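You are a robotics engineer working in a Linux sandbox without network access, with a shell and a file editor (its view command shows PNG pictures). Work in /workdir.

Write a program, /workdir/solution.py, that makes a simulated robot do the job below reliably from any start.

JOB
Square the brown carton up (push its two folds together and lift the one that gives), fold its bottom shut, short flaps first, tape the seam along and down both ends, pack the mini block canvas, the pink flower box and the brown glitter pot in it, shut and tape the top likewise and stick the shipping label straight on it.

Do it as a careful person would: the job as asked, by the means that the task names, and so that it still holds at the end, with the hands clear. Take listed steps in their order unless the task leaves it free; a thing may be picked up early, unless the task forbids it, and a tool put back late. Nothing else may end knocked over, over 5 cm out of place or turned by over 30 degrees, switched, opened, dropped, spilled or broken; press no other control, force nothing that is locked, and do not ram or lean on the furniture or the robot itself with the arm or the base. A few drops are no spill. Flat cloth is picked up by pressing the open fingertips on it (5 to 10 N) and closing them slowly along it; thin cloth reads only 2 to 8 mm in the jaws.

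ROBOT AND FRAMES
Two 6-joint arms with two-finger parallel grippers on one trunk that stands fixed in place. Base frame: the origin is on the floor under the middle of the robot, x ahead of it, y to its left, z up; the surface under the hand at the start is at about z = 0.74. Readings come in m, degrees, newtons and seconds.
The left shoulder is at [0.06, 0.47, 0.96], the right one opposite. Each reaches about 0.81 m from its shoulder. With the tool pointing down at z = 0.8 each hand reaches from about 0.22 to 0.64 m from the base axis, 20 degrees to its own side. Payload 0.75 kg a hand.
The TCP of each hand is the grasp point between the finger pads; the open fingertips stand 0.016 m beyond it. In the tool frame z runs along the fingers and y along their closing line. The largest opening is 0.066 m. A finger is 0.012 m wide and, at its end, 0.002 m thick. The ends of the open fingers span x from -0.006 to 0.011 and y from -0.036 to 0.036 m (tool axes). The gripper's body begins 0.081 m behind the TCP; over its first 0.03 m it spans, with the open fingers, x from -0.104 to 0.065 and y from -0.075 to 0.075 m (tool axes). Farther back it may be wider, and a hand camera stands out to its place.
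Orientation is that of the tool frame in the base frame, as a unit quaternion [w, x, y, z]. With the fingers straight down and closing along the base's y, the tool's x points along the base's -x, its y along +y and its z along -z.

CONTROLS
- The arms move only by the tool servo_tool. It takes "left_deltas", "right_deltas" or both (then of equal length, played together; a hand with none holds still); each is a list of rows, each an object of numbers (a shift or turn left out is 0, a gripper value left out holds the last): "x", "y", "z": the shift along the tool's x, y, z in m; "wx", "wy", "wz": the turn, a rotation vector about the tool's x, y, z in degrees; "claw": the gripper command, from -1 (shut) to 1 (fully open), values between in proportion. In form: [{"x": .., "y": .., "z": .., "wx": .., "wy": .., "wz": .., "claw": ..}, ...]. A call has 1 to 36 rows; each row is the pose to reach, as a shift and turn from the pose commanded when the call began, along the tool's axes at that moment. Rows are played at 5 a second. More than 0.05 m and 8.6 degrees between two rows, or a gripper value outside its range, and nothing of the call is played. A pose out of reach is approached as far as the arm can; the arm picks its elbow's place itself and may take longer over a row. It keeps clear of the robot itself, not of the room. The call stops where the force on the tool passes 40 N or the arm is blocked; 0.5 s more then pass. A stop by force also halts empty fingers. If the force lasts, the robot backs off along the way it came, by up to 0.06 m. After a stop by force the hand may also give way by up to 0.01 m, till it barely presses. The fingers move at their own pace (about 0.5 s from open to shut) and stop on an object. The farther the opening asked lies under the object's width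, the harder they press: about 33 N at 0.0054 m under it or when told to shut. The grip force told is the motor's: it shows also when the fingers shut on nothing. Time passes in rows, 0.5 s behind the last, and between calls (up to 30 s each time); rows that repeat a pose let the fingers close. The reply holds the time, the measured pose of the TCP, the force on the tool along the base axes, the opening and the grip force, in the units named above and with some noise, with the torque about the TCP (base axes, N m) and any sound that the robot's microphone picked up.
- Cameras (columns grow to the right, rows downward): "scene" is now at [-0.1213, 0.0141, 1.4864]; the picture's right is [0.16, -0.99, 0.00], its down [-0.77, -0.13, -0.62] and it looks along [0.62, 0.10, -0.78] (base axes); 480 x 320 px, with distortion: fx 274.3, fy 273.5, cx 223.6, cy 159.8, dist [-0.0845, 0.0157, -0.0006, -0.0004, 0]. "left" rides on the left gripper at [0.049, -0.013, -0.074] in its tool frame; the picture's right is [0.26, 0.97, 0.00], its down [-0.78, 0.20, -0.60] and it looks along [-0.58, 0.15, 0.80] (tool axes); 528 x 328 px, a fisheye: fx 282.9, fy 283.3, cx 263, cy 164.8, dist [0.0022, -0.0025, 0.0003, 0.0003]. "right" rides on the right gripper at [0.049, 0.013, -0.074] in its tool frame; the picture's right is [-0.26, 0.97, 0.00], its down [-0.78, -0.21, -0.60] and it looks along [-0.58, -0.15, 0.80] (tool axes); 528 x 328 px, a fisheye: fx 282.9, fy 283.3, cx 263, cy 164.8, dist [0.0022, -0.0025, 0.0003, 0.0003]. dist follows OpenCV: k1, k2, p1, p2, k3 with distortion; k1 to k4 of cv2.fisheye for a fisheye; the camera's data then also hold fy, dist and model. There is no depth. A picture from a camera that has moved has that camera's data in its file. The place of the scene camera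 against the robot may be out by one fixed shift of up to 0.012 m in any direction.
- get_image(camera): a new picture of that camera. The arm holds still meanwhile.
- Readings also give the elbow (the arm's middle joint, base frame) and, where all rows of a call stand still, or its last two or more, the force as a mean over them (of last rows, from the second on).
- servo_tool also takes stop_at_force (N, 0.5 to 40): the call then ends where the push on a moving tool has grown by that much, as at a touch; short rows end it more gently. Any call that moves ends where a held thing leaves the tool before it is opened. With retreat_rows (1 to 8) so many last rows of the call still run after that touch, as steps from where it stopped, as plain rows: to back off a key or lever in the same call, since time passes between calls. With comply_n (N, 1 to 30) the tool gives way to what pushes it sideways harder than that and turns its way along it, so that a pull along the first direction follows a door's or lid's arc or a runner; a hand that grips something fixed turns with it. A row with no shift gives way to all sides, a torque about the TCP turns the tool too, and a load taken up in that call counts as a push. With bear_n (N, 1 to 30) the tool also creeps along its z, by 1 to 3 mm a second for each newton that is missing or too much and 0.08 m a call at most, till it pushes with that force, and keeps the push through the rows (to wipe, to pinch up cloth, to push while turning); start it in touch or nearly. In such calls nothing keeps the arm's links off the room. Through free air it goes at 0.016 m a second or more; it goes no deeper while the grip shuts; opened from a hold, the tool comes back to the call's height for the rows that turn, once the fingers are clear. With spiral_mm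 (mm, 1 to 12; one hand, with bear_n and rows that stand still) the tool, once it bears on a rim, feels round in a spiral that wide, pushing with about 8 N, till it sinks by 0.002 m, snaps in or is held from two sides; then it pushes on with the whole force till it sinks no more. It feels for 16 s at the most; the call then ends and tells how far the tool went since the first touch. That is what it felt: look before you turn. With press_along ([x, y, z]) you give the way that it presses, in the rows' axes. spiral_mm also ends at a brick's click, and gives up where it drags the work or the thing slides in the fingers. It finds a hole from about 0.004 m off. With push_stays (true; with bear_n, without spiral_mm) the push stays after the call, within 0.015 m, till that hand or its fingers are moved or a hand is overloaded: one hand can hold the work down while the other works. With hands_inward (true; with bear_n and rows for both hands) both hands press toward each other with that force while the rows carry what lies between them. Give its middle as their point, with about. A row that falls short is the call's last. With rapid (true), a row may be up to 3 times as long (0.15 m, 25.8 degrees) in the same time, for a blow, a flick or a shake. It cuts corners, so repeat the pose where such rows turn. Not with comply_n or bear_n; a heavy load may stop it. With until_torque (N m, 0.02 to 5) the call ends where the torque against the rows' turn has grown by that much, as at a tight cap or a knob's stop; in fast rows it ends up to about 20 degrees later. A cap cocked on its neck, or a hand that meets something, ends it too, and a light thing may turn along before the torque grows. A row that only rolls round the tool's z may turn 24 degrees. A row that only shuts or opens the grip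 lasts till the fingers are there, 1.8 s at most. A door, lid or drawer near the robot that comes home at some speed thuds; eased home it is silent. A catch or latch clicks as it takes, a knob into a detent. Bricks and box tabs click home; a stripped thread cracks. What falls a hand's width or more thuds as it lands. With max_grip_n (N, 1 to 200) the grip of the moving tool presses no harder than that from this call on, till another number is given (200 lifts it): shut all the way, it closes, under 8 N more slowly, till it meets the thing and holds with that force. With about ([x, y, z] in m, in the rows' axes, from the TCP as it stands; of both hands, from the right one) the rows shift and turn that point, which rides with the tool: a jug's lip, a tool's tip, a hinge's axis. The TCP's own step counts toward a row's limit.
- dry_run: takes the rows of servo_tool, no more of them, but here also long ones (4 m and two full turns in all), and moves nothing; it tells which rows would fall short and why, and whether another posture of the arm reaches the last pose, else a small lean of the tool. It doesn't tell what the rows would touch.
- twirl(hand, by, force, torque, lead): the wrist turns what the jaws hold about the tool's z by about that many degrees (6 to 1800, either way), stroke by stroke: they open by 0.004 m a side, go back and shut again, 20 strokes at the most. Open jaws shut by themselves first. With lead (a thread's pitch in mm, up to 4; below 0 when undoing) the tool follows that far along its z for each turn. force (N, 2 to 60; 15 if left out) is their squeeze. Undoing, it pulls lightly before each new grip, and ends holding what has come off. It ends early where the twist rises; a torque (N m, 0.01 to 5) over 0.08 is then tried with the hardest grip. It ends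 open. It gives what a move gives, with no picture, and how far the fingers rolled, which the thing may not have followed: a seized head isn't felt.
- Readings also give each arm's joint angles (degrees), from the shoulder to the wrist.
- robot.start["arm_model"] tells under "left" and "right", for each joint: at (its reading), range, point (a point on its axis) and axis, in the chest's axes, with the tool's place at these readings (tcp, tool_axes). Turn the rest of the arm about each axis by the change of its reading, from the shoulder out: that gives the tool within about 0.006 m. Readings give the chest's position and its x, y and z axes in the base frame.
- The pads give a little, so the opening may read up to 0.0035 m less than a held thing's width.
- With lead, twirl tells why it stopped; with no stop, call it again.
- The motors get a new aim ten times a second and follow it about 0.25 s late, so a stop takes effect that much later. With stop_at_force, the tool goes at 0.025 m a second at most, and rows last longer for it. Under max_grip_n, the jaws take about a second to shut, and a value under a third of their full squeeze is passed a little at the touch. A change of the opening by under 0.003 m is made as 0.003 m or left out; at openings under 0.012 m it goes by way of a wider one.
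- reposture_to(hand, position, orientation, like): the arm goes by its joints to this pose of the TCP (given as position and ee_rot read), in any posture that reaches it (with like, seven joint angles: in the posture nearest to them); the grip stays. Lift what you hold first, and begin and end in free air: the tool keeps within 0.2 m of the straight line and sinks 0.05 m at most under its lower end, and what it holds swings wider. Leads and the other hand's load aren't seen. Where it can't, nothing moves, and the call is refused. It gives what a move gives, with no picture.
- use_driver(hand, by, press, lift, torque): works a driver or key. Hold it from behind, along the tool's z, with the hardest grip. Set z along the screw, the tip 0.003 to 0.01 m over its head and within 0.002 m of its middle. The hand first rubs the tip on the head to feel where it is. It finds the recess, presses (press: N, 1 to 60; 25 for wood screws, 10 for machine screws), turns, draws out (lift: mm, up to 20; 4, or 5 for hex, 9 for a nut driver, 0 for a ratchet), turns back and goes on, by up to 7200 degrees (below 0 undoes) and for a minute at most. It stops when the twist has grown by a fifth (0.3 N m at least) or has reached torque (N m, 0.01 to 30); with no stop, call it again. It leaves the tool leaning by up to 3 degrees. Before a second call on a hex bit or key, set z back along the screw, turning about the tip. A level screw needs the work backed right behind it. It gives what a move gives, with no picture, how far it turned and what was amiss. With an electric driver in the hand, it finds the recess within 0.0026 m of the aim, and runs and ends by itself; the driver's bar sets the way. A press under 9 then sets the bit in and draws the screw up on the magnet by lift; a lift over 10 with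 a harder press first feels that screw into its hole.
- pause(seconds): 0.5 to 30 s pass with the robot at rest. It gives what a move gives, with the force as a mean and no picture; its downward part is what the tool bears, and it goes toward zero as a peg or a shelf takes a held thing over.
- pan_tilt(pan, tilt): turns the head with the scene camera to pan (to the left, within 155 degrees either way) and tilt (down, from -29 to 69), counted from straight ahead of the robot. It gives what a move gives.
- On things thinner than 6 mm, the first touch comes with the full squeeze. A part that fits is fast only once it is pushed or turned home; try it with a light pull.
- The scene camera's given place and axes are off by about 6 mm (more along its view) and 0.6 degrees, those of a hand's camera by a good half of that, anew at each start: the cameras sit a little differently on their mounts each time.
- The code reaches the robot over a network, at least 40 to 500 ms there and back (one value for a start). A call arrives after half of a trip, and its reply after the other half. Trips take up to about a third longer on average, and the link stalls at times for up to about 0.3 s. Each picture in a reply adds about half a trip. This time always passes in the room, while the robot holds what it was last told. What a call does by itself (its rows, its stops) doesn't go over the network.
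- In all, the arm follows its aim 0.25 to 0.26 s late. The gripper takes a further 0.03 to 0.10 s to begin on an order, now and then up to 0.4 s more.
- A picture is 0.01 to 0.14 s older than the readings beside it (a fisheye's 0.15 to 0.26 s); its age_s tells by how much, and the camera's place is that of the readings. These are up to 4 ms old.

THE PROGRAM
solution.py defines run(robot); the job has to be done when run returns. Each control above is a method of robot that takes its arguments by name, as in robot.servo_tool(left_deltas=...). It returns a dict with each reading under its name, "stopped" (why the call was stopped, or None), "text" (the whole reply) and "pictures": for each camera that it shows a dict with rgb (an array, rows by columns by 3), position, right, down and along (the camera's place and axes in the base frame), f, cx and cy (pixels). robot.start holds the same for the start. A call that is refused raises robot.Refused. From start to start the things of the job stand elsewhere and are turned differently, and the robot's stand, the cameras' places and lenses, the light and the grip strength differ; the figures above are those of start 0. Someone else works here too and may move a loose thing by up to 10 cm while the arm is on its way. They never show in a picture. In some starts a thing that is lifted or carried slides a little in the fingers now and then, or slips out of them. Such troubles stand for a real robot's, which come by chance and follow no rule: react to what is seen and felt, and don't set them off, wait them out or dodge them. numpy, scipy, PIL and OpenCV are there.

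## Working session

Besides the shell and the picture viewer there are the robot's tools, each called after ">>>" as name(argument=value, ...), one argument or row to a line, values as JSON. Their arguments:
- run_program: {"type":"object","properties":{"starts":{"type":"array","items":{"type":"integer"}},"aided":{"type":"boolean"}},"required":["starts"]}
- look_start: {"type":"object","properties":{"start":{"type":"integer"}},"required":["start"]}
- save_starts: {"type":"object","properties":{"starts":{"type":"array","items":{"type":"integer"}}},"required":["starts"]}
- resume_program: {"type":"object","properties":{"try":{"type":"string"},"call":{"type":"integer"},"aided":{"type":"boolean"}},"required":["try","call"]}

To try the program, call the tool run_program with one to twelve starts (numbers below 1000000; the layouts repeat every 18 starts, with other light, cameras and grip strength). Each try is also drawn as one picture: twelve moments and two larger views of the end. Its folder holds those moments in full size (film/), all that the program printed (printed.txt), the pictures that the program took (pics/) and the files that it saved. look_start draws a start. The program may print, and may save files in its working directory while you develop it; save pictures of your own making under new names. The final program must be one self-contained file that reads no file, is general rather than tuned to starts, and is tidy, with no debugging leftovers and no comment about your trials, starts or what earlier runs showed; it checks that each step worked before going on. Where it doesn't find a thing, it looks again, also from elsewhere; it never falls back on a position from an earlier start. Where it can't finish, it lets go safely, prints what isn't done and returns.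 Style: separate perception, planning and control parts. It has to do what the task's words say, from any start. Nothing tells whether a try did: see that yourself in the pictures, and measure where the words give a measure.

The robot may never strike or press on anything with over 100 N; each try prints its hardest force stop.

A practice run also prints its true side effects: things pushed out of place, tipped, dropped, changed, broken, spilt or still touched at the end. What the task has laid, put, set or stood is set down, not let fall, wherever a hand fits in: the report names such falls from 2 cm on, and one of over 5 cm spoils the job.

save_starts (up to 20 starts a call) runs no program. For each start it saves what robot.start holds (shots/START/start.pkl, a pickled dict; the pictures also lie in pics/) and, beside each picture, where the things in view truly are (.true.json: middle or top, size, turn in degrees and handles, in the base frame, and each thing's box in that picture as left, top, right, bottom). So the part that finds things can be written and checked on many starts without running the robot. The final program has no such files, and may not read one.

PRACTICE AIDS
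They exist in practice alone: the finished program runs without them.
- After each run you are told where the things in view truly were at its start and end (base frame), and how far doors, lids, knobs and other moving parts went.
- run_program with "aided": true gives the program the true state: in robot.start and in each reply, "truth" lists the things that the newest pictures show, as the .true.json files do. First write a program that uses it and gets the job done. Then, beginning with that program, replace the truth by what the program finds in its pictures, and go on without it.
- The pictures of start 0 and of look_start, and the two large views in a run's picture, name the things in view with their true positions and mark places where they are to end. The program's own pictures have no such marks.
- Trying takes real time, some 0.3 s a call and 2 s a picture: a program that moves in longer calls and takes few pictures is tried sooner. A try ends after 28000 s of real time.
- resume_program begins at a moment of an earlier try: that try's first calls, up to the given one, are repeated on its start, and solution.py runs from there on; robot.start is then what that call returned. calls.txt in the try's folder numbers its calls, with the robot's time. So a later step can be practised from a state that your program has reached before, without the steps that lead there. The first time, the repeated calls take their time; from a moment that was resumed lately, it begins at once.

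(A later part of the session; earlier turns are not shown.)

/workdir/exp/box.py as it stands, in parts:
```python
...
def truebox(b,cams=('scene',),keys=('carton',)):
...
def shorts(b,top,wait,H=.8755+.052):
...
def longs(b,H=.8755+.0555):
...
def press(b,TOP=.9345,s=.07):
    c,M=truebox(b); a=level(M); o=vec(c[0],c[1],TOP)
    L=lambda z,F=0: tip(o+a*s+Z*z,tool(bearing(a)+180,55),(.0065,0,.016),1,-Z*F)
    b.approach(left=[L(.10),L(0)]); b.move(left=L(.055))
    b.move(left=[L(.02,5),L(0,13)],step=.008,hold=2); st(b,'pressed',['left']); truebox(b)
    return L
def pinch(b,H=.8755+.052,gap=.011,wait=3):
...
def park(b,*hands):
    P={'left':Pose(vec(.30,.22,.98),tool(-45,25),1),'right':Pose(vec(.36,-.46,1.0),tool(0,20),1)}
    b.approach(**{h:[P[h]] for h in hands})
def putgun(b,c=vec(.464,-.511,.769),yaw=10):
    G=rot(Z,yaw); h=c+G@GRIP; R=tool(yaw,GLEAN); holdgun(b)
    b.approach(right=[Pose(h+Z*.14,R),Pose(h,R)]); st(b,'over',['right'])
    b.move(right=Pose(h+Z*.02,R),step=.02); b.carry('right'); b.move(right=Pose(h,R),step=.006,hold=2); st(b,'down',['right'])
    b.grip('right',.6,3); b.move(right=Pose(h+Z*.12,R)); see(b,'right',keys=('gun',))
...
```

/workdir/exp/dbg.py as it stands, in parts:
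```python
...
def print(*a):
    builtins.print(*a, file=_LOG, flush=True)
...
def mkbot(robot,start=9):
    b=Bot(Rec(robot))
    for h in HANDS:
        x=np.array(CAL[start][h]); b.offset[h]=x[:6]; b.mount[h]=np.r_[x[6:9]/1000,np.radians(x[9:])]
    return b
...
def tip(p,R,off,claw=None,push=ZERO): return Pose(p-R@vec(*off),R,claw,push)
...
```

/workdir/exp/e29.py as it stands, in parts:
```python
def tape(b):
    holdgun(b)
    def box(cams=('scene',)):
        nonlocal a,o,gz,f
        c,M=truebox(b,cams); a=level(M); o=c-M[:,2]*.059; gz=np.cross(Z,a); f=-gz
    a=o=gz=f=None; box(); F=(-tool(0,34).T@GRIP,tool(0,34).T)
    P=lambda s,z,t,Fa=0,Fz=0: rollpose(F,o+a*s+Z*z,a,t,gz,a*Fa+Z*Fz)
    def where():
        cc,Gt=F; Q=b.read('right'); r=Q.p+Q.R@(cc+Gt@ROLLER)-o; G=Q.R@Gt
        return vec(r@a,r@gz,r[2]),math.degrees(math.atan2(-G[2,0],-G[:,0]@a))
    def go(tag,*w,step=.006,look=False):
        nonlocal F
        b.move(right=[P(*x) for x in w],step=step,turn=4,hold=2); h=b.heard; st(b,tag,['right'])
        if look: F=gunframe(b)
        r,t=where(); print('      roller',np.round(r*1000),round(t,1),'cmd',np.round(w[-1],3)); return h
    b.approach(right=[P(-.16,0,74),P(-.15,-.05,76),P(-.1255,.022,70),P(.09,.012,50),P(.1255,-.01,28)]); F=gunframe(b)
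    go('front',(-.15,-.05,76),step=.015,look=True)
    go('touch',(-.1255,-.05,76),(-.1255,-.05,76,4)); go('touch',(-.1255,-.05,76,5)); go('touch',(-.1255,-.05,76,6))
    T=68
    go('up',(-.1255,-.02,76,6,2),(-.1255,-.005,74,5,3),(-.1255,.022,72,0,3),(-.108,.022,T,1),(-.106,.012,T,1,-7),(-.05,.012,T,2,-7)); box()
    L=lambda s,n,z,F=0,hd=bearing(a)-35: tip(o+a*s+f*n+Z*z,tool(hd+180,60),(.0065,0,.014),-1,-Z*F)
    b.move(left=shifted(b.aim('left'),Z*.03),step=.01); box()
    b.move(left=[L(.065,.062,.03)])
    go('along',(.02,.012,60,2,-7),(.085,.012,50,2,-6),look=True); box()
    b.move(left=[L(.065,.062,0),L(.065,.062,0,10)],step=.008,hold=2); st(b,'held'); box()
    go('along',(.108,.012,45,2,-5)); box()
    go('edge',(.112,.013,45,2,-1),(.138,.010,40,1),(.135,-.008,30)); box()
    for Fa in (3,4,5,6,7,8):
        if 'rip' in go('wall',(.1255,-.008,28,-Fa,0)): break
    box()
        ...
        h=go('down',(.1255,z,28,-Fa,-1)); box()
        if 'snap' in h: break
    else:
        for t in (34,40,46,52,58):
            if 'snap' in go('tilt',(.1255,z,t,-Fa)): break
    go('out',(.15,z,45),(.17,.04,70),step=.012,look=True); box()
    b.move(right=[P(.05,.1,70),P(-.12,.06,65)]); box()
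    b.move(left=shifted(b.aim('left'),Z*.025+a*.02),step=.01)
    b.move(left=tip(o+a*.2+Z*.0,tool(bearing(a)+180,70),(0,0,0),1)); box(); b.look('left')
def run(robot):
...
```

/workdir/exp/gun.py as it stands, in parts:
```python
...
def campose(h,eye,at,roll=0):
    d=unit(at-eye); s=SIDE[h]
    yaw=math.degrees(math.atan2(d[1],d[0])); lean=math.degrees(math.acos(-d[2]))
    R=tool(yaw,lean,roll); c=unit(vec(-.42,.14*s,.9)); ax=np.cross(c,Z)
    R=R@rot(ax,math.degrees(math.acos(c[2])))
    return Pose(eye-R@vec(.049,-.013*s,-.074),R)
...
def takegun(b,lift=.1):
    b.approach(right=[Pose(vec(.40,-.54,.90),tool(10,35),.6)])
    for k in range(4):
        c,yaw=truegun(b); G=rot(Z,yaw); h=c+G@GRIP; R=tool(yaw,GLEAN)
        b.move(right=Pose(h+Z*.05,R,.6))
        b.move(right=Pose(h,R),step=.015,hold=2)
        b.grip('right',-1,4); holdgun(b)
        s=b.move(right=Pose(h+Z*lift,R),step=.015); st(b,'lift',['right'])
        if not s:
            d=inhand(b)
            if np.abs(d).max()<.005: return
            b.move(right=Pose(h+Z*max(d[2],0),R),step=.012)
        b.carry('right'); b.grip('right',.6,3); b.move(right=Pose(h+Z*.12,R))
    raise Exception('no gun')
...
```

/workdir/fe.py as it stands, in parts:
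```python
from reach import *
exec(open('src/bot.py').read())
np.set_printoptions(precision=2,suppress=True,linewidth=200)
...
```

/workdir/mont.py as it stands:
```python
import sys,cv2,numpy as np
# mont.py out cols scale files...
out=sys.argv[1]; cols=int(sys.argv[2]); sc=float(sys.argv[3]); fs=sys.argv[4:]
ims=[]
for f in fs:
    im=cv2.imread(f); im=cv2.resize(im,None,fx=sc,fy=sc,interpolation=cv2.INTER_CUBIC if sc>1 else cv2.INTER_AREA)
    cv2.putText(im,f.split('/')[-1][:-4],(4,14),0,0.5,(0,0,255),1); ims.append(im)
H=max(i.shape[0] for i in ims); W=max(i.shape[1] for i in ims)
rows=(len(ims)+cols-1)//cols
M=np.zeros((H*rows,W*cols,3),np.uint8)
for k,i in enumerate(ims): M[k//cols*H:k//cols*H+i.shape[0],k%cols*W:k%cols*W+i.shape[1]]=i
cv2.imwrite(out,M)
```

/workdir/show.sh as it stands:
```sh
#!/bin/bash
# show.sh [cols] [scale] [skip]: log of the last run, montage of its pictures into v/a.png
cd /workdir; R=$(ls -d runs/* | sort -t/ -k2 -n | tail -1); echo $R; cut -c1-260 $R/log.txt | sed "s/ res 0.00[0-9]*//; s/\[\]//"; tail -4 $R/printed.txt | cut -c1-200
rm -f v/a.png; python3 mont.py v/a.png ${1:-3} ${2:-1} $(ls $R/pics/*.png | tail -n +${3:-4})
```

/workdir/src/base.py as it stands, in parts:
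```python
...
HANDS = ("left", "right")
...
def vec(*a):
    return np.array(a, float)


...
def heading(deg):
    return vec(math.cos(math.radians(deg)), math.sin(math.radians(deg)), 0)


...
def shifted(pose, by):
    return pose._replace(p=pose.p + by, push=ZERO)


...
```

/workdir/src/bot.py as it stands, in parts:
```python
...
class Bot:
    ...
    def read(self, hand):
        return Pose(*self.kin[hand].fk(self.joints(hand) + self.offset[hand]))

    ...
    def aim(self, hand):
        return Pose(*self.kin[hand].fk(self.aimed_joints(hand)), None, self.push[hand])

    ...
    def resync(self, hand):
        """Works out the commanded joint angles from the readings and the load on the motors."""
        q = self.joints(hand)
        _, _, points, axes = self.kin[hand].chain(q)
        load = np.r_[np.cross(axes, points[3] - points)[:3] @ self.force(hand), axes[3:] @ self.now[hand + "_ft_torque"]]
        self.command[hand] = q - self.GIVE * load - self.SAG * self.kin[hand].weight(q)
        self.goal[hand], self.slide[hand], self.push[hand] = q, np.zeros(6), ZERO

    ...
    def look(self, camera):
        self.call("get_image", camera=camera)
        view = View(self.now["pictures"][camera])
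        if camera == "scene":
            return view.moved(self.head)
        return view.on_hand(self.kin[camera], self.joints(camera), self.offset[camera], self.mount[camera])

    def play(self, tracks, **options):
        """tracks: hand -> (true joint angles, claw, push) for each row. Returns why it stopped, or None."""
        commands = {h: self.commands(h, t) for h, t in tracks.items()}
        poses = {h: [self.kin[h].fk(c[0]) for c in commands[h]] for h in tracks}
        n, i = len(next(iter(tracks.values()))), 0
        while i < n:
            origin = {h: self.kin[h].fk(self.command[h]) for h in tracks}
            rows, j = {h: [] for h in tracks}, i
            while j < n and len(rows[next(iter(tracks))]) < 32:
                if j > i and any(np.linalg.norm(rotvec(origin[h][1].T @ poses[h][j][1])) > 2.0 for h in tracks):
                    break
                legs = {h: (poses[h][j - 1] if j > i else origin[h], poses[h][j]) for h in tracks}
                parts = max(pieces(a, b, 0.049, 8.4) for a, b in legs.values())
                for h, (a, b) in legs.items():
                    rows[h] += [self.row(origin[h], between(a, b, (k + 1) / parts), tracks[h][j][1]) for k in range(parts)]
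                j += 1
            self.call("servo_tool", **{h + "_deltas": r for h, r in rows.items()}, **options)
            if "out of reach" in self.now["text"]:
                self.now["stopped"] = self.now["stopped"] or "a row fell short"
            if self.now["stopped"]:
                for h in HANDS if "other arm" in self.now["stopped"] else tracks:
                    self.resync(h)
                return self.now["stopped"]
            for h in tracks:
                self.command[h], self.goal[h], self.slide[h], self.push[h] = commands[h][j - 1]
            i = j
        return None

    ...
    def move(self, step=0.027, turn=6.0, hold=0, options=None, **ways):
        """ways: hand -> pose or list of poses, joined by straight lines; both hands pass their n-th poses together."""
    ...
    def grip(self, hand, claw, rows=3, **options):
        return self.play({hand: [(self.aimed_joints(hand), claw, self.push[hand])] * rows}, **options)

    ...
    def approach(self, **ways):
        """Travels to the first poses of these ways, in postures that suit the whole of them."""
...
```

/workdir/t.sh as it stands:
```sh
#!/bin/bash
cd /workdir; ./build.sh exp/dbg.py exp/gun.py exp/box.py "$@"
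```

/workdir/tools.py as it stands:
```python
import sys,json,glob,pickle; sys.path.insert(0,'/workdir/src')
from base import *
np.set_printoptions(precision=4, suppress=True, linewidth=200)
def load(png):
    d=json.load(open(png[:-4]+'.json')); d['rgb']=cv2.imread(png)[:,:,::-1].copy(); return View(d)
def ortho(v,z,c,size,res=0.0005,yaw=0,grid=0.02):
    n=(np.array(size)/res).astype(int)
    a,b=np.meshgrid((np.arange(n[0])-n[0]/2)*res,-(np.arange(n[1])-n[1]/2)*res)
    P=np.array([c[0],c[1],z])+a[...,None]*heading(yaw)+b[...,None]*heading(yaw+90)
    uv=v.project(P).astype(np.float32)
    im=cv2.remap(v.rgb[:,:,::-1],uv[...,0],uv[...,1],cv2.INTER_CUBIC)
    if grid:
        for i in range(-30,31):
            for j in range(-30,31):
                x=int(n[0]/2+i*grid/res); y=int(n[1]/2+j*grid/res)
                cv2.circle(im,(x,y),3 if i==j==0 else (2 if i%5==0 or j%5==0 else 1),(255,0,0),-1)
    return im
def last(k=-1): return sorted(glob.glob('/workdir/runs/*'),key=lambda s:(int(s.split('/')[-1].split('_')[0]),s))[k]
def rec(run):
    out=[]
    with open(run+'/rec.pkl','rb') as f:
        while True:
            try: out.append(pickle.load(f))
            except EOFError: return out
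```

View /workdir/v/a.png

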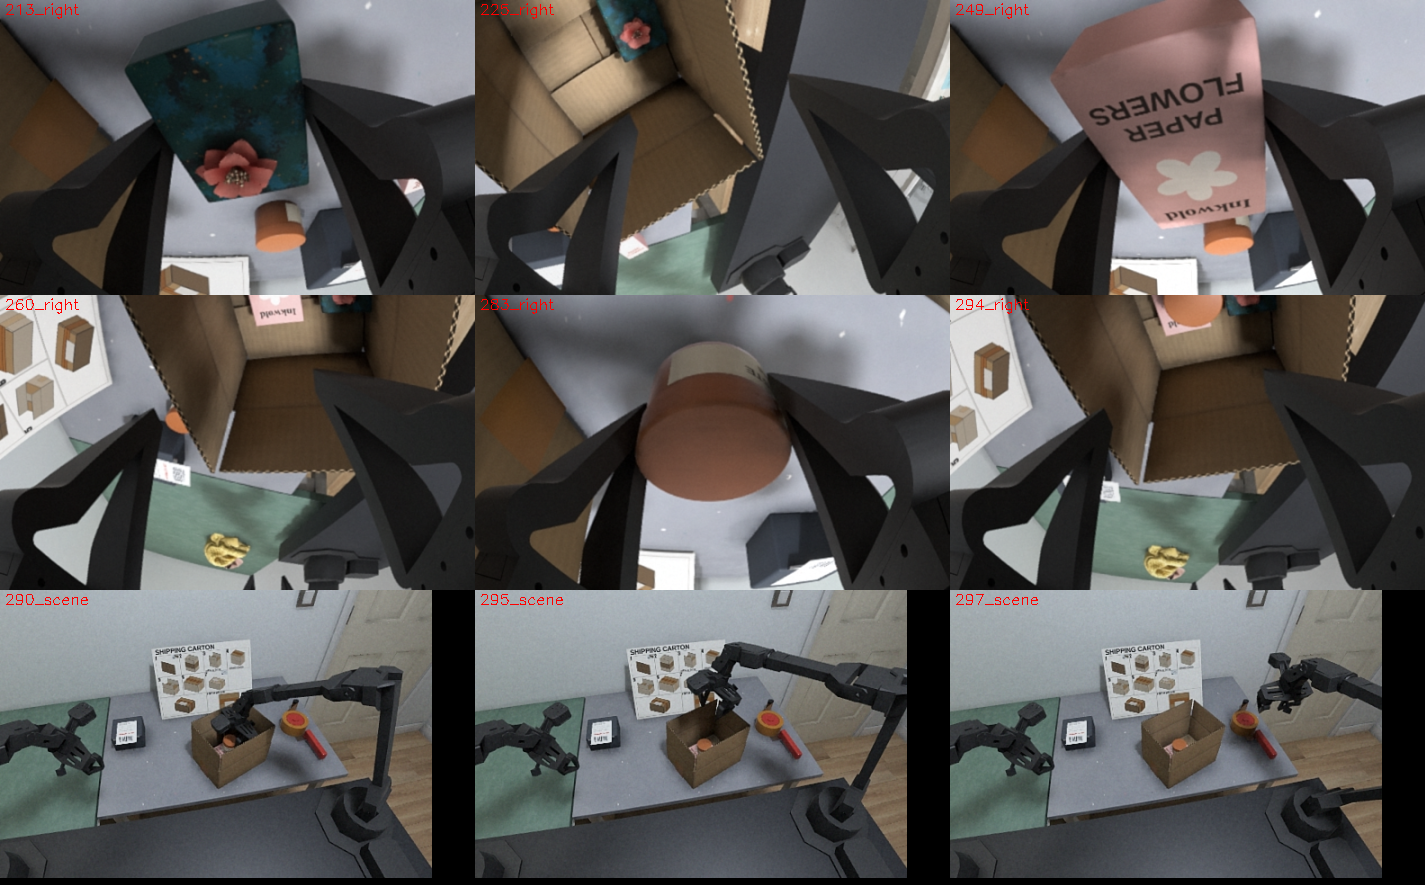

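```bash
cd /workdir
python3 - <<'E'
s=open('exp/e29.py').read()
s=s[:s.index('def run')]
s=s.replace("def tape(b):","def tape(b,up=-1):").replace("o=c-M[:,2]*.059","o=c+up*M[:,2]*.059")
s=s[:s.index("    b.move(left=tip(o+a*.2")]
s=s.replace("; box()\n","\n").replace("    a=o=gz=f=None; box()","    a=o=gz=f=None; box()").replace("b.move(left=shifted(b.aim('left'),Z*.03),step=.01)","box(); b.move(left=shifted(b.aim('left'),Z*.03),step=.01); box()")
open('exp/tape.py','w').write(s)
E
cat > exp/e33.py <<'E'
def run(robot):
    b=mkbot(robot); robot=b.robot
    b.expect=(vec(.40,-.197,.797),np.column_stack([heading(113),np.cross(Z,heading(113)),Z]))
    for eye in (vec(.40,.175,.93),vec(.42,.26,.86)):
        b.approach(left=[campose('left',eye,vec(.53,.175,.81))]); b.look('left')
    park(b,'left')
    shorts(b,125,(.5,),H=.797+.052)
    pinch(b,H=.797+.052)
    longs(b,H=.797+.0555)
    press(b,TOP=.856)
    takegun(b)
    tape(b,1)
    b.move(left=shifted(b.aim('left'),vec(-.02,.06,.05))); park(b,'left')
    putgun(b); park(b,'right'); truebox(b)
E
./t.sh exp/tape.py exp/e33.py && python3 sim.py runs/066_start9 2>&1 | tail | cut -c1-600; tail -1 runs/066_start9/calls.txt
```

```text
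ok 192 s
256 465.6 s get_image
```

>>> resume_program(
  try="066_start9",
  call=256,
  aided=true,
)

```text
start 9: the program crashed; ended at 630 s after 81 calls; force stops 0; side effects: order carton front top is still touched; picture: runs/067_start9/film.png
truly, at the start (base frame, m): brown carton middle [0.435, -0.09, 0.742], turned -90.0 degrees; mini block canvas middle [0.35, 0.1, 0.757], turned -87.0 degrees; brown carton inside top [0.385, -0.09, 0.823], turned -90.0 degrees; pink flower box middle [0.408, 0.21, 0.757], turned -159.0 degrees; brown glitter pot middle [0.517, 0.065, 0.76], turned 143.0 degrees; shipping label middle [0.545, 0.175, 0.815], turned -90.0 degrees; label feeder middle [0.571, 0.175, 0.777], turned -90.0 degrees; brown carton left bottom flap middle [0.343, -0.06, 0.748], turned to 0.0 degrees (shut 90.0, open 0.0); brown carton back bottom flap middle [0.339, -0.25, 0.751], turned to 0.0 degrees (shut 90.0, open 0.0); brown carton front bottom flap middle [0.339, -0.09, 0.742], turned to 0.0 degrees (shut 90.0, open 0.0); brown carton left wall middle [0.435, -0.06, 0.748], turned to 2.0 degrees (shut 90.0, open 0.0); brown carton back wall middle [0.435, -0.25, 0.751], turned to 178.0 degrees (shut 90.0, open 0.0); brown carton left top flap middle [0.527, -0.06, 0.748], turned to 0.0 degrees (shut 90.0, open 0.0); brown carton front top flap middle [0.531, -0.09, 0.742], turned to 0.0 degrees (shut 90.0, open 0.0); brown carton back top flap middle [0.531, -0.25, 0.751], turned to 0.0 degrees (shut 90.0, open 0.0)
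truly, at the end (base frame, m): brown carton middle [0.461, -0.043, 0.797], turned -74.0 degrees; brown carton inside top [0.382, -0.066, 0.748], turned -74.0 degrees; shipping label middle [0.545, 0.176, 0.815], turned -90.0 degrees; brown carton left top flap middle [0.363, 0.002, 0.847], turned to 93.4 degrees (shut 90.0, open 0.0); brown carton front top flap middle [0.424, -0.054, 0.867], turned to 70.6 degrees (shut 90.0, open 0.0); brown carton back top flap middle [0.335, -0.081, 0.877], turned to 53.3 degrees (shut 90.0, open 0.0); brown carton left wall middle [0.351, 0.041, 0.797], turned to 89.1 degrees (shut 90.0, open 0.0); brown carton right top flap middle [0.401, -0.135, 0.846], turned to 94.0 degrees (shut 90.0, open 0.0); brown carton back wall middle [0.304, -0.09, 0.797], turned to 90.9 degrees (shut 90.0, open 0.0); brown carton left bottom flap middle [0.363, 0.002, 0.745], turned to 89.8 degrees (shut 90.0, open 0.0); brown carton front bottom flap middle [0.422, -0.054, 0.742], turned to 90.0 degrees (shut 90.0, open 0.0); brown carton back bottom flap middle [0.343, -0.079, 0.742], turned to 90.0 degrees (shut 90.0, open 0.0); label feeder middle [0.571, 0.176, 0.777], turned -90.0 degrees; carton leaflet middle [0.764, -0.168, 0.873], turned -88.0 degrees
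truly, parts that move: brown carton left bottom flap turns from 90 (shut) to 0 (open) degrees: 0 at the start, 0 to 95.3 on the way, 89.8 at the end; brown carton back bottom flap turns from 90 (shut) to 0 (open) degrees: 0 at the start, 0 to 90.7 on the way, 90 at the end; brown carton front bottom flap turns from 90 (shut) to 0 (open) degrees: 0 at the start, 0 to 90.5 on the way, 90 at the end; brown carton left wall turns from 90 (shut) to 0 (open) degrees: 2 at the start, 2 to 89.2 on the way, 89.1 at the end; brown carton back wall turns from 90 (shut) to 0 (open) degrees: 178 at the start, 90.8 to 178 on the way, 90.9 at the end; brown carton left top flap turns from 90 (shut) to 0 (open) degrees: 0 at the start, 0 to 163.5 on the way, 93.4 at the end; brown carton front top flap turns from 90 (shut) to 0 (open) degrees: 0 at the start, 0 to 90.5 on the way, 70.6 at the end; brown carton back top flap turns from 90 (shut) to 0 (open) degrees: 0 at the start, 0 to 90.5 on the way, 53.3 at the end
Traceback (most recent call last):
  File "solution.py", line 738, in run
    tape(b,1)
    ~~~~^^^^^
  File "solution.py", line 709, in tape
    go('along',(.02,.012,60,2,-7),(.085,.012,50,2,-6),look=True)
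    ~~^^^^^^^^^^^^^^^^^^^^^^^^^^^^^^^^^^^^^^^^^^^^^^^^^^^^^^^^^^
  File "solution.py", line 699, in go
    if look: F=gunframe(b)
               ~~~~~~~~^^^
  File "solution.py", line 534, in gunframe
    P=b.read('right'); c=P.R.T@(g['centre']-P.p); d=P.R.T@(np.array(g['centre'])-g['handles'][0])
                                ~^^^^^^^^^^
TypeError: 'NoneType' object is not subscriptable
```

```bash
cd /workdir && ./show.sh 6 .5 1 | sed 's/ u \[[^]]*\]//; s/ [bflr]Bf=[-0-9]*//g; s/ [blr]w=[0-9]*//g; s/ r\[[^]]*\]//g'; python3 mont.py v/a.png 2 1.3 $(ls runs/067_start9/pics/*left.png) $(ls runs/067_start9/pics/*scene.png | tail -2)
```

```text
runs/067_start9
    box [ 0.4   -0.197  0.797] a [-0.388  0.922 -0.001]  btf=0 ftf=0 ltf=2 rtf=0 
[appr] t=478.0 n=8 | l p[ 0.339 -0.056  0.921] e[-1. -2.  0.] F[-6.7  9.5  2.3] g0.0658 | r p[ 0.46  -0.341  0.922] e[-1. -1.  1.] F[-9.7  1.1  1. ] g0.066 
[125] t=484.8 n=9 | l p[ 0.365 -0.119  0.838] e[-3.  3. -7.] F[-3.5  5.6  7.3] g0.0658 | r p[ 0.431 -0.275  0.843] e[-0. -3. -2.] F[3.2 4.1 1.9] g0.0658 
    box [ 0.398 -0.194  0.797] a [-0.382  0.924 -0.   ]  btf=0 ftf=0 ltf=138 rtf=137 
    box [ 0.398 -0.194  0.797] a [-0.382  0.924 -0.   ]  btf=0 ftf=0 ltf=138 rtf=137 
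[rel] t=491.2 n=14 | l p[ 0.372 -0.133  0.905] e[-0. -2.  5.] F[  9.6 -17.2  -4.1] g0.0658 | r p[ 0.428 -0.263  0.901] e[ 0. -1.  1.] F[ 0.7  0.4 -5.7] g0.066 
    box [ 0.398 -0.194  0.797] a [-0.382  0.924 -0.   ]  btf=0 ftf=0 ltf=80 rtf=79 
    box [ 0.398 -0.194  0.797] a [-0.382  0.924 -0.   ]  btf=0 ftf=0 ltf=80 rtf=79 
[down] t=502.8 n=21 | r p[ 0.444 -0.275  0.836] e[ 1. -0.  2.] F[2.4 1.2 5.3] g0.066 
[shut] t=505.7 n=22 | r p[ 0.451 -0.293  0.833] e[ 2. -1. -1.] F[ 3.2  0.8 -0.7] g0.0324 
    box [ 0.402 -0.201  0.797] a [-0.371  0.929 -0.   ]  btf=0 ftf=0 ltf=80 rtf=163 
    box [ 0.401 -0.201  0.797] a [-0.367  0.93  -0.   ]  btf=0 ftf=0 ltf=80 rtf=94 
[down] t=518.4 n=28 | r p[ 0.379 -0.113  0.836] e[ 2. -1.  2.] F[ 0.2 -1.1  5.1] g0.066 
[shut] t=521.3 n=29 | r p[ 0.374 -0.097  0.834] e[ 4. -2.  0.] F[-1.9 -4.2  3.3] g0.0327 
    box [ 0.398 -0.198  0.797] a [-0.357  0.934 -0.   ]  btf=0 ftf=0 ltf=164 rtf=94 
    box [ 0.397 -0.196  0.797] a [-0.348  0.938 -0.   ]  btf=0 ftf=0 ltf=94 rtf=94 
    box [ 0.397 -0.196  0.797] a [-0.348  0.938 -0.   ]  btf=0 ftf=0 ltf=94 rtf=94 
[appr] t=532.3 n=35 | l p[ 0.466 -0.031  0.954] e[ 3.  1. -0.] F[-5.6  4.2  1.7] g0.024 | r p[ 0.26  -0.214  0.985] e[0. 1. 1.] F[2.1 8.5 1.8] g0.066 
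[ready] t=534.1 n=36 | l p[ 0.486 -0.12   0.923] e[ 1.  0. -0.] F[-13.7  12.8   1.8] g0.0 | r p[ 0.275 -0.209  0.924] e[1. 0. 0.] F[-0.5  2.   3.3] g0.066 
[45] t=537.6 n=37 | l p[ 0.434 -0.137  0.911] e[12.  7.  4.] F[12.8 -6.1  0.3] g0.0 | r p[ 0.336 -0.184  0.905] e[-5.  1. -5.] F[-11.7  -8.1   4.7] g0.066 
    box [ 0.396 -0.194  0.797] a [-0.383  0.924  0.001]  btf=47 ftf=38 ltf=94 rtf=94 
[90] t=540.8 n=39 | l p[ 0.398 -0.153  0.871] e[-6. -3.  2.] F[ 2.5 -2.4 10.9] g0.0 | r p[ 0.359 -0.176  0.871] e[-3.  1. -4.] F[-4.3 -1.7  6.5] g0.066 
    box [ 0.396 -0.193  0.797] a [-0.374  0.928  0.001]  btf=90 ftf=90 ltf=94 rtf=94 
[rel] t=544.6 n=41 | l p[ 0.437 -0.138  0.919] e[2. 1. 2.] F[-4.9  5.1 -3. ] g0.0 | r p[ 0.328 -0.191  0.917] e[ 2. -1. -1.] F[ 5.2  7.3 -3.8] g0.066 
    box [ 0.396 -0.193  0.797] a [-0.374  0.928  0.001]  btf=46 ftf=48 ltf=94 rtf=94 
    box [ 0.396 -0.193  0.797] a [-0.374  0.928  0.001]  btf=46 ftf=48 ltf=94 rtf=94 
[pressed] t=553.6 n=47 | l p[ 0.364 -0.121  0.872] e[-2. -2.  1.] F[-1.3  5.7 21.7] g0.066 
    box [ 0.396 -0.193  0.797] a [-0.374  0.928  0.001]  btf=90 ftf=90 ltf=94 rtf=94 
[lift] t=570.1 n=54 STOP=stopped in row 7 (right hand): the held thing left the tool; the commanded pose is now the | r p[ 0.43  -0.537  0.825] e[0. 0. 0.] F[-0.3  1.3  0. ] g0.0043 
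[lift] t=586.6 n=61 | r p[ 0.424 -0.541  0.857] e[-1. -0. -4.] F[ 2.8  0.8 -8.3] g0.0229 
   in hand [-1. -2.  3.]
    box [ 0.396 -0.193  0.797] a [-0.374  0.928 -0.001]  btf=86 ftf=87 ltf=94 
   gun lean 44.5 tcp [-52. -19. -14.]
[front] t=597.7 n=67 | r p[ 0.459 -0.311  1.   ] e[ 1.  1. -0.] F[-7.7 -4.3 -6.7] g0.0222 
   gun lean 44.1 tcp [-53. -19. -14.]
      roller [-146.    1.  -51.] 76.8 cmd [-0.15 -0.05 76.  ]
[touch] t=600.5 n=69 | r p[ 0.45  -0.282  1.001] e[ 0.  8. -0.] F[-4.9 -6.  -3.3] g0.0223 
      roller [-108.   -5.  -51.] 78.8 cmd [-0.126 -0.05  76.     4.   ]
[touch] t=601.8 n=70 | r p[ 0.45  -0.28   1.002] e[-0. 10.  0.] F[-5.9 -7.8 -6.2] g0.0223 
      roller [-105.   -6.  -50.] 79.2 cmd [-0.126 -0.05  76.     5.   ]
[touch] t=603.2 n=71 | r p[ 0.451 -0.279  1.002] e[ 1. 11.  1.] F[-1.6 -4.7 -1.9] g0.0223 
      roller [-101.   -9.  -50.] 80.0 cmd [-0.126 -0.05  76.     6.   ]
[up] t=611.4 n=73 | r p[ 0.416 -0.197  1.05 ] e[ 4. -3. -9.] F[ -3.2 -10.3  -4. ] g0.0229 
      roller [-54.   2.   3.] 68.0 cmd [-0.05   0.012 68.     2.    -7.   ]
    box [ 0.385 -0.164  0.797] a [-0.413  0.911  0.001]  btf=85 ftf=86 ltf=94 rtf=94 
    box [ 0.36  -0.109  0.797] a [-0.42   0.907  0.001]  btf=53 ftf=53 ltf=94 rtf=94 
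[along] t=629.5 n=79 | r p[0.291 0.069 1.032] e[-5.  5. -5.] F[ -1.9 -15.8  -2.8] g0.0 
  File "solution.py", line 534, in gunframe
    P=b.read('right'); c=P.R.T@(g['centre']-P.p); d=P.R.T@(np.array(g['centre'])-g['handles'][0])
                                ~^^^^^^^^^^
TypeError: 'NoneType' object is not subscriptable
```

View /workdir/v/a.png

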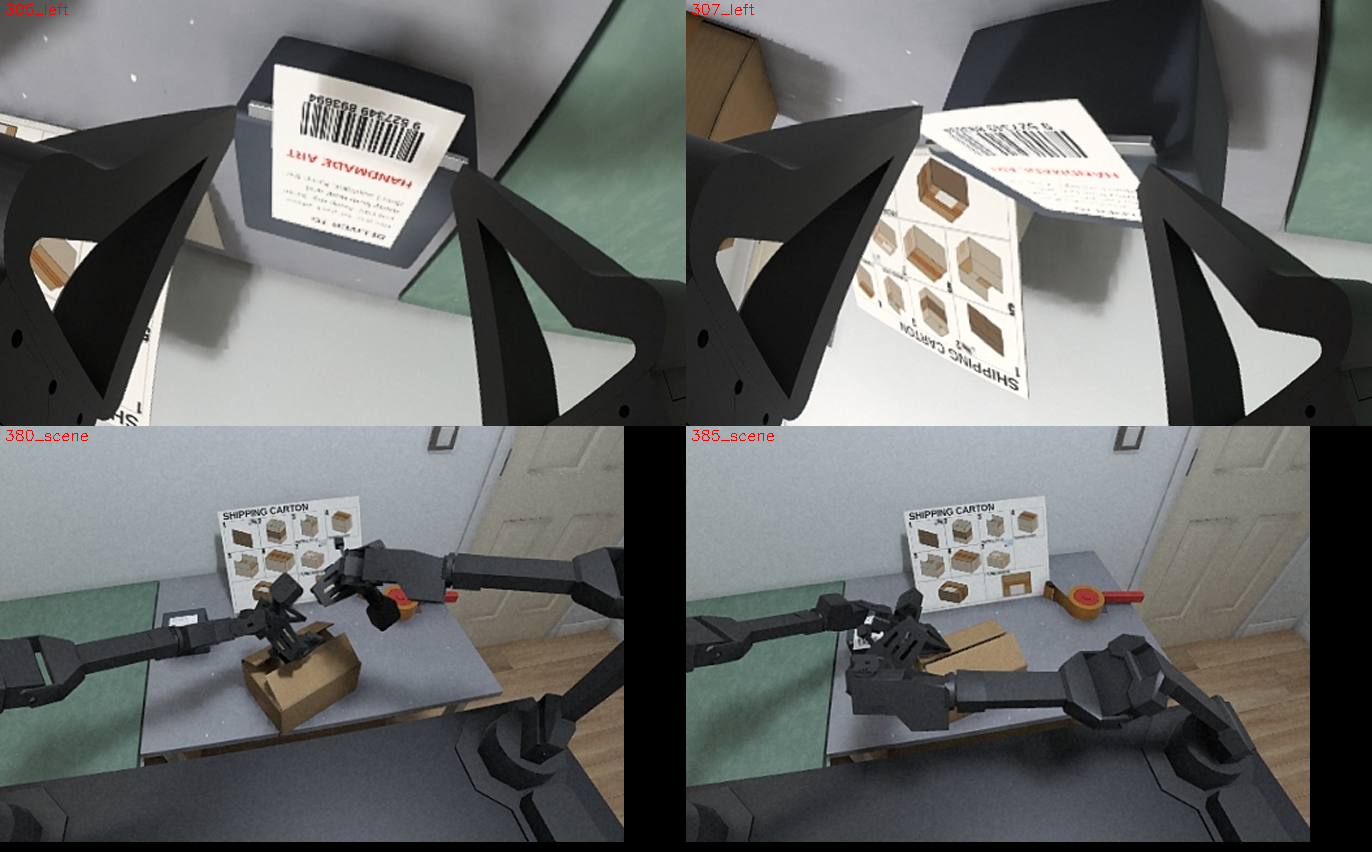

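```bash
cd /workdir && python3 - <<'E'
from tools import *
L=[r for r in rec('runs/067_start9') if r[0]!='note']
for i,(n,k,o) in enumerate(L):
    if i>=46:
        if n=='servo_tool': print(i,o['time'],''.join(h[0] for h in HANDS if h+'_deltas' in k),o['left_position'],o['left_ft_force'],'|',o['right_position'],o['right_ft_force'],o['right_finger_gap'],o['right_finger_force'],(o['stopped'] or '')[:150],[l for l in o['text'].split('\n') if l.startswith('heard')])
        else:
            for t in o.get('truth',[]):
                if 'gun' in t['name']: print('    ',i,{k:v for k,v in t.items() if k not in('name','size','box')})
E
ls runs/067_start9/film; ls runs/067_start9/pics | grep png | tail -12
```

```text
46 550.9 l [0.3594, -0.1273, 0.9234] [1.4, -1.9, 4.2] | [0.3173, -0.3066, 0.9958] [4.3, 4.4, -1.3] 0.066 0.0  []
47 553.6 l [0.3547, -0.1284, 0.8668] [-1.3, 5.7, 21.7] | [0.3173, -0.3066, 0.9958] [4.4, 5.1, -1.1] 0.066 0.1  []
     48 {'centre': [0.473, -0.519, 0.769], 'yaw': 3.0, 'tilt': 0, 'foot_top_z': [0.74, 0.798], 'handles': [[0.381, -0.542, 0.769]]}
49 557.8 r [0.3546, -0.1285, 0.8667] [-1.4, 5.2, 21.3] | [0.4033, -0.5517, 0.9043] [-4.4, 2.9, -0.4] 0.0541 0.1  []
     50 {'centre': [0.473, -0.519, 0.769], 'yaw': 3.0, 'tilt': 0, 'foot_top_z': [0.74, 0.798], 'handles': [[0.381, -0.542, 0.769]]}
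51 561.0 r [0.3546, -0.1285, 0.8667] [-1.6, 4.7, 22.1] | [0.4262, -0.5498, 0.8094] [-5.4, 0.2, 3.8] 0.0541 0.0  []
52 563.1 r [0.3546, -0.1285, 0.8667] [-1.2, 5.5, 21.9] | [0.426, -0.5477, 0.758] [-4.8, 1.1, 5.5] 0.0541 0.1  []
53 567.0 r [0.3546, -0.1285, 0.8667] [-1.1, 5.8, 22.8] | [0.4275, -0.5472, 0.7586] [-0.4, 0.0, 2.8] 0.0222 9.7  []
54 570.1 r [0.3555, -0.1294, 0.87] [-0.5, 1.2, 2.3] | [0.4309, -0.5466, 0.8253] [-0.3, 1.3, 0.0] 0.0043 0.0 stopped in row 7 (right hand): the held thing left the tool; the commanded pose is now the measured one []
55 572.1 r [0.3556, -0.1295, 0.8702] [-0.8, 1.3, 1.9] | [0.4307, -0.5466, 0.8251] [0.9, -0.9, -1.1] 0.0532 0.1  []
56 574.7 r [0.3556, -0.1295, 0.8703] [0.0, 0.7, 1.6] | [0.4316, -0.5464, 0.8821] [1.2, 1.0, -6.5] 0.0532 0.0  []
     57 {'centre': [0.471, -0.523, 0.769], 'yaw': 1.0, 'tilt': 0, 'foot_top_z': [0.74, 0.798], 'handles': [[0.378, -0.542, 0.769]]}
58 577.9 r [0.3556, -0.1295, 0.8703] [0.0, 0.5, 1.4] | [0.4241, -0.5476, 0.807] [1.0, 1.0, 2.3] 0.0532 0.2  []
59 580.0 r [0.3556, -0.1295, 0.8704] [0.2, 0.5, 1.2] | [0.4223, -0.5453, 0.7562] [-7.1, 0.5, 9.5] 0.0532 0.0  []
60 583.7 r [0.3556, -0.1295, 0.8705] [-0.7, 0.9, 2.6] | [0.424, -0.5454, 0.756] [-6.0, 2.0, 6.1] 0.0221 5.9  []
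61 586.6 r [0.3556, -0.1297, 0.8706] [0.5, 1.3, 2.7] | [0.4295, -0.5505, 0.8601] [2.8, 0.8, -8.3] 0.0229 8.9  []
     62 {'centre': [0.471, -0.521, 0.862], 'yaw': 4.0, 'tilt': 9, 'foot_top_z': [0.819, 0.906], 'handles': [[0.379, -0.544, 0.868]]}
     63 {'centre': [0.471, -0.521, 0.862], 'yaw': 4.0, 'tilt': 9, 'foot_top_z': [0.819, 0.906], 'handles': [[0.379, -0.544, 0.868]]}
64 591.7 r [0.3556, -0.1297, 0.8707] [-1.0, 1.1, 1.8] | [0.4788, -0.5216, 0.9917] [2.2, 0.8, -11.5] 0.0236 5.6  []
65 595.5 r [0.3556, -0.1297, 0.8707] [0.3, 0.4, 2.4] | [0.4617, -0.3251, 1.0418] [2.0, 0.9, -9.3] 0.0222 5.3  []
     66 {'centre': [0.467, -0.35, 0.996], 'yaw': -36.0, 'tilt': 103, 'foot_top_z': [0.828, 1.163], 'handles': [[0.435, -0.314, 1.077]]}
67 597.7 r [0.3556, -0.1297, 0.8707] [-1.3, 0.6, 1.7] | [0.4611, -0.3173, 0.9989] [-7.7, -4.3, -6.7] 0.0222 5.0  []
     68 {'centre': [0.457, -0.345, 0.953], 'yaw': -65.0, 'tilt': 93, 'foot_top_z': [0.787, 1.119], 'handles': [[0.442, -0.305, 1.038]]}
69 600.5 r [0.3556, -0.1297, 0.8708] [-1.3, 1.2, 1.8] | [0.4526, -0.2878, 1.0003] [-4.9, -6.0, -3.3] 0.0223 5.1  []
70 601.8 r [0.3556, -0.1297, 0.8708] [-0.5, 1.1, 2.3] | [0.4522, -0.2861, 1.0007] [-5.9, -7.8, -6.2] 0.0223 5.6  []
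71 603.2 r [0.3556, -0.1297, 0.8709] [-0.2, 0.8, 2.6] | [0.4532, -0.2849, 1.0014] [-1.6, -4.7, -1.9] 0.0223 6.7  []
72 610.4 r [0.3555, -0.1297, 0.8712] [0.0, 1.2, 2.7] | [0.4173, -0.2032, 1.0485] [-3.2, -10.4, -5.4] 0.0229 8.7  []
73 611.4 r [0.3555, -0.1297, 0.8712] [0.2, 1.4, 2.3] | [0.4173, -0.2032, 1.0485] [-3.2, -10.3, -4.0] 0.0229 8.9  []
     74 {'centre': [0.422, -0.245, 1.007], 'yaw': -60.0, 'tilt': 91, 'foot_top_z': [0.843, 1.172], 'handles': [[0.391, -0.191, 1.079]]}
75 614.3 l [0.3625, -0.1345, 0.9476] [-4.6, 5.8, -0.2] | [0.4124, -0.1938, 1.0517] [0.2, -1.9, 0.4] 0.004 0.1 stopped in row 5 (right hand): the held thing left the tool; the commanded pose is now the measured one []
     76 {'centre': [0.59, -0.496, 0.769], 'yaw': 79.0, 'tilt': 0, 'foot_top_z': [0.74, 0.798], 'handles': [[0.59, -0.591, 0.769]]}
77 617.8 l [0.3709, -0.0226, 0.8894] [-11.2, 7.2, 3.4] | [0.4122, -0.193, 1.0514] [-1.2, -1.2, -0.1] 0.0 25.7  []
78 625.0 r [0.3762, -0.0195, 0.8894] [-5.3, 5.1, 3.7] | [0.3356, -0.0225, 1.0433] [-2.9, -11.0, -2.4] 0.0 26.1  []
79 629.5 r [0.3762, -0.0195, 0.8894] [-4.5, 4.0, 2.9] | [0.2939, 0.063, 1.0288] [-1.9, -15.8, -2.8] 0.0 25.3  []
00_284s.png
01_335s.png
02_394s.png
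03_438s.png
04_473s.png
05_491s.png
06_513s.png
07_529s.png
08_545s.png
09_554s.png
10_612s.png
11_630s.png
347_scene.png
351_scene.png
353_right.png
360_right.png
366_right.png
367_scene.png
370_right.png
372_right.png
378_scene.png
380_scene.png
384_right.png
385_scene.png
```

```bash
cd /workdir
python3 - <<'E'
s=open('src/bot.py').read()
s=s.replace("""            if "out of reach" in self.now["text"]:
                self.now["stopped"] = self.now["stopped"] or "a row fell short"
            if self.now["stopped"]:
                for h in HANDS if "other arm" in self.now["stopped"] else tracks:
                    self.resync(h)
                return self.now["stopped"]
""","""            if self.now["stopped"] or "out of reach" in self.now["text"]:
                for h in HANDS if self.now["stopped"] else tracks:
                    self.resync(h)
                self.now["stopped"] = self.now["stopped"] or "a row fell short"
                return self.now["stopped"]
""")
open('src/bot.py','w').write(s)
s=open('exp/gun.py').read()
s=s.replace("b.grip('right',-1,4)","b.grip('right',-1,4,max_grip_n=200)")
open('exp/gun.py','w').write(s)
E
cat > exp/e33.py <<'E'
def run(robot):
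    b=mkbot(robot); robot=b.robot
    b.expect=(vec(.40,-.197,.797),np.column_stack([heading(113),np.cross(Z,heading(113)),Z]))
    takegun(b)
    press(b,TOP=.856)
    tape(b,1)
    b.move(left=shifted(b.aim('left'),vec(-.02,.06,.05))); park(b,'left')
    putgun(b); park(b,'right'); truebox(b)
E
./t.sh exp/tape.py exp/e33.py && python3 sim.py runs/067_start9 43 2>&1 | tail | cut -c1-600; sed -n 297,303p runs/067_start9/calls.txt
```

```text
ok 123 s
297 544.6 s servo_tool
298 544.8 s get_image
299 547.3 s servo_tool
300 547.5 s get_image
301 549.7 s servo_tool
302 550.9 s servo_tool
303 553.6 s servo_tool
```

>>> resume_program(
  try="067_start9",
  call=299,
  aided=true,
)

```text
start 9: the program ran to its end; ended at 665 s after 59 calls; force stops 0; side effects: tape gun on the floor; picture: runs/068_start9/film.png
truly, at the start (base frame, m): brown carton middle [0.435, -0.09, 0.742], turned -90.0 degrees; mini block canvas middle [0.35, 0.1, 0.757], turned -87.0 degrees; brown carton inside top [0.385, -0.09, 0.823], turned -90.0 degrees; pink flower box middle [0.408, 0.21, 0.757], turned -159.0 degrees; brown glitter pot middle [0.517, 0.065, 0.76], turned 143.0 degrees; shipping label middle [0.545, 0.175, 0.815], turned -90.0 degrees; label feeder middle [0.571, 0.175, 0.777], turned -90.0 degrees; brown carton left bottom flap middle [0.343, -0.06, 0.748], turned to 0.0 degrees (shut 90.0, open 0.0); brown carton back bottom flap middle [0.339, -0.25, 0.751], turned to 0.0 degrees (shut 90.0, open 0.0); brown carton front bottom flap middle [0.339, -0.09, 0.742], turned to 0.0 degrees (shut 90.0, open 0.0); brown carton left wall middle [0.435, -0.06, 0.748], turned to 2.0 degrees (shut 90.0, open 0.0); brown carton back wall middle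 [0.435, -0.25, 0.751], turned to 178.0 degrees (shut 90.0, open 0.0); brown carton left top flap middle [0.527, -0.06, 0.748], turned to 0.0 degrees (shut 90.0, open 0.0); brown carton front top flap middle [0.531, -0.09, 0.742], turned to 0.0 degrees (shut 90.0, open 0.0); brown carton back top flap middle [0.531, -0.25, 0.751], turned to 0.0 degrees (shut 90.0, open 0.0)
truly, at the end (base frame, m): brown carton middle [0.472, -0.162, 0.797], turned -68.0 degrees; shipping label middle [0.545, 0.176, 0.815], turned -90.0 degrees; brown carton right top flap middle [0.422, -0.26, 0.846], turned to 94.1 degrees (shut 90.0, open 0.0); brown carton right wall middle [0.437, -0.297, 0.797], turned to 89.2 degrees (shut 90.0, open 0.0); brown carton back top flap middle [0.358, -0.209, 0.853], turned to 90.4 degrees (shut 90.0, open 0.0); brown carton back wall middle [0.32, -0.224, 0.797], turned to 90.8 degrees (shut 90.0, open 0.0); brown carton front top flap middle [0.434, -0.177, 0.853], turned to 90.6 degrees (shut 90.0, open 0.0); label feeder middle [0.571, 0.176, 0.777], turned -90.0 degrees; brown carton left wall middle [0.355, -0.089, 0.797], turned to 89.2 degrees (shut 90.0, open 0.0); brown carton left top flap middle [0.37, -0.127, 0.845], turned to 95.8 degrees (shut 90.0, open 0.0)
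truly, parts that move: brown carton left bottom flap turns from 90 (shut) to 0 (open) degrees: 0 at the start, 0 to 0 on the way, 0 at the end; brown carton back bottom flap turns from 90 (shut) to 0 (open) degrees: 0 at the start, 0 to 0 on the way, 0 at the end; brown carton front bottom flap turns from 90 (shut) to 0 (open) degrees: 0 at the start, 0 to 0 on the way, 0 at the end; brown carton left wall turns from 90 (shut) to 0 (open) degrees: 2 at the start, 2 to 89.2 on the way, 89.2 at the end; brown carton back wall turns from 90 (shut) to 0 (open) degrees: 178 at the start, 90.8 to 178 on the way, 90.8 at the end; brown carton left top flap turns from 90 (shut) to 0 (open) degrees: 0 at the start, 0 to 163.5 on the way, 95.8 at the end; brown carton front top flap turns from 90 (shut) to 0 (open) degrees: 0 at the start, 0 to 90.6 on the way, 90.6 at the end; brown carton back top flap turns from 90 (shut) to 0 (open) degrees: 0 at the start, 0 to 90.5 on the way, 90.4 at the end
```

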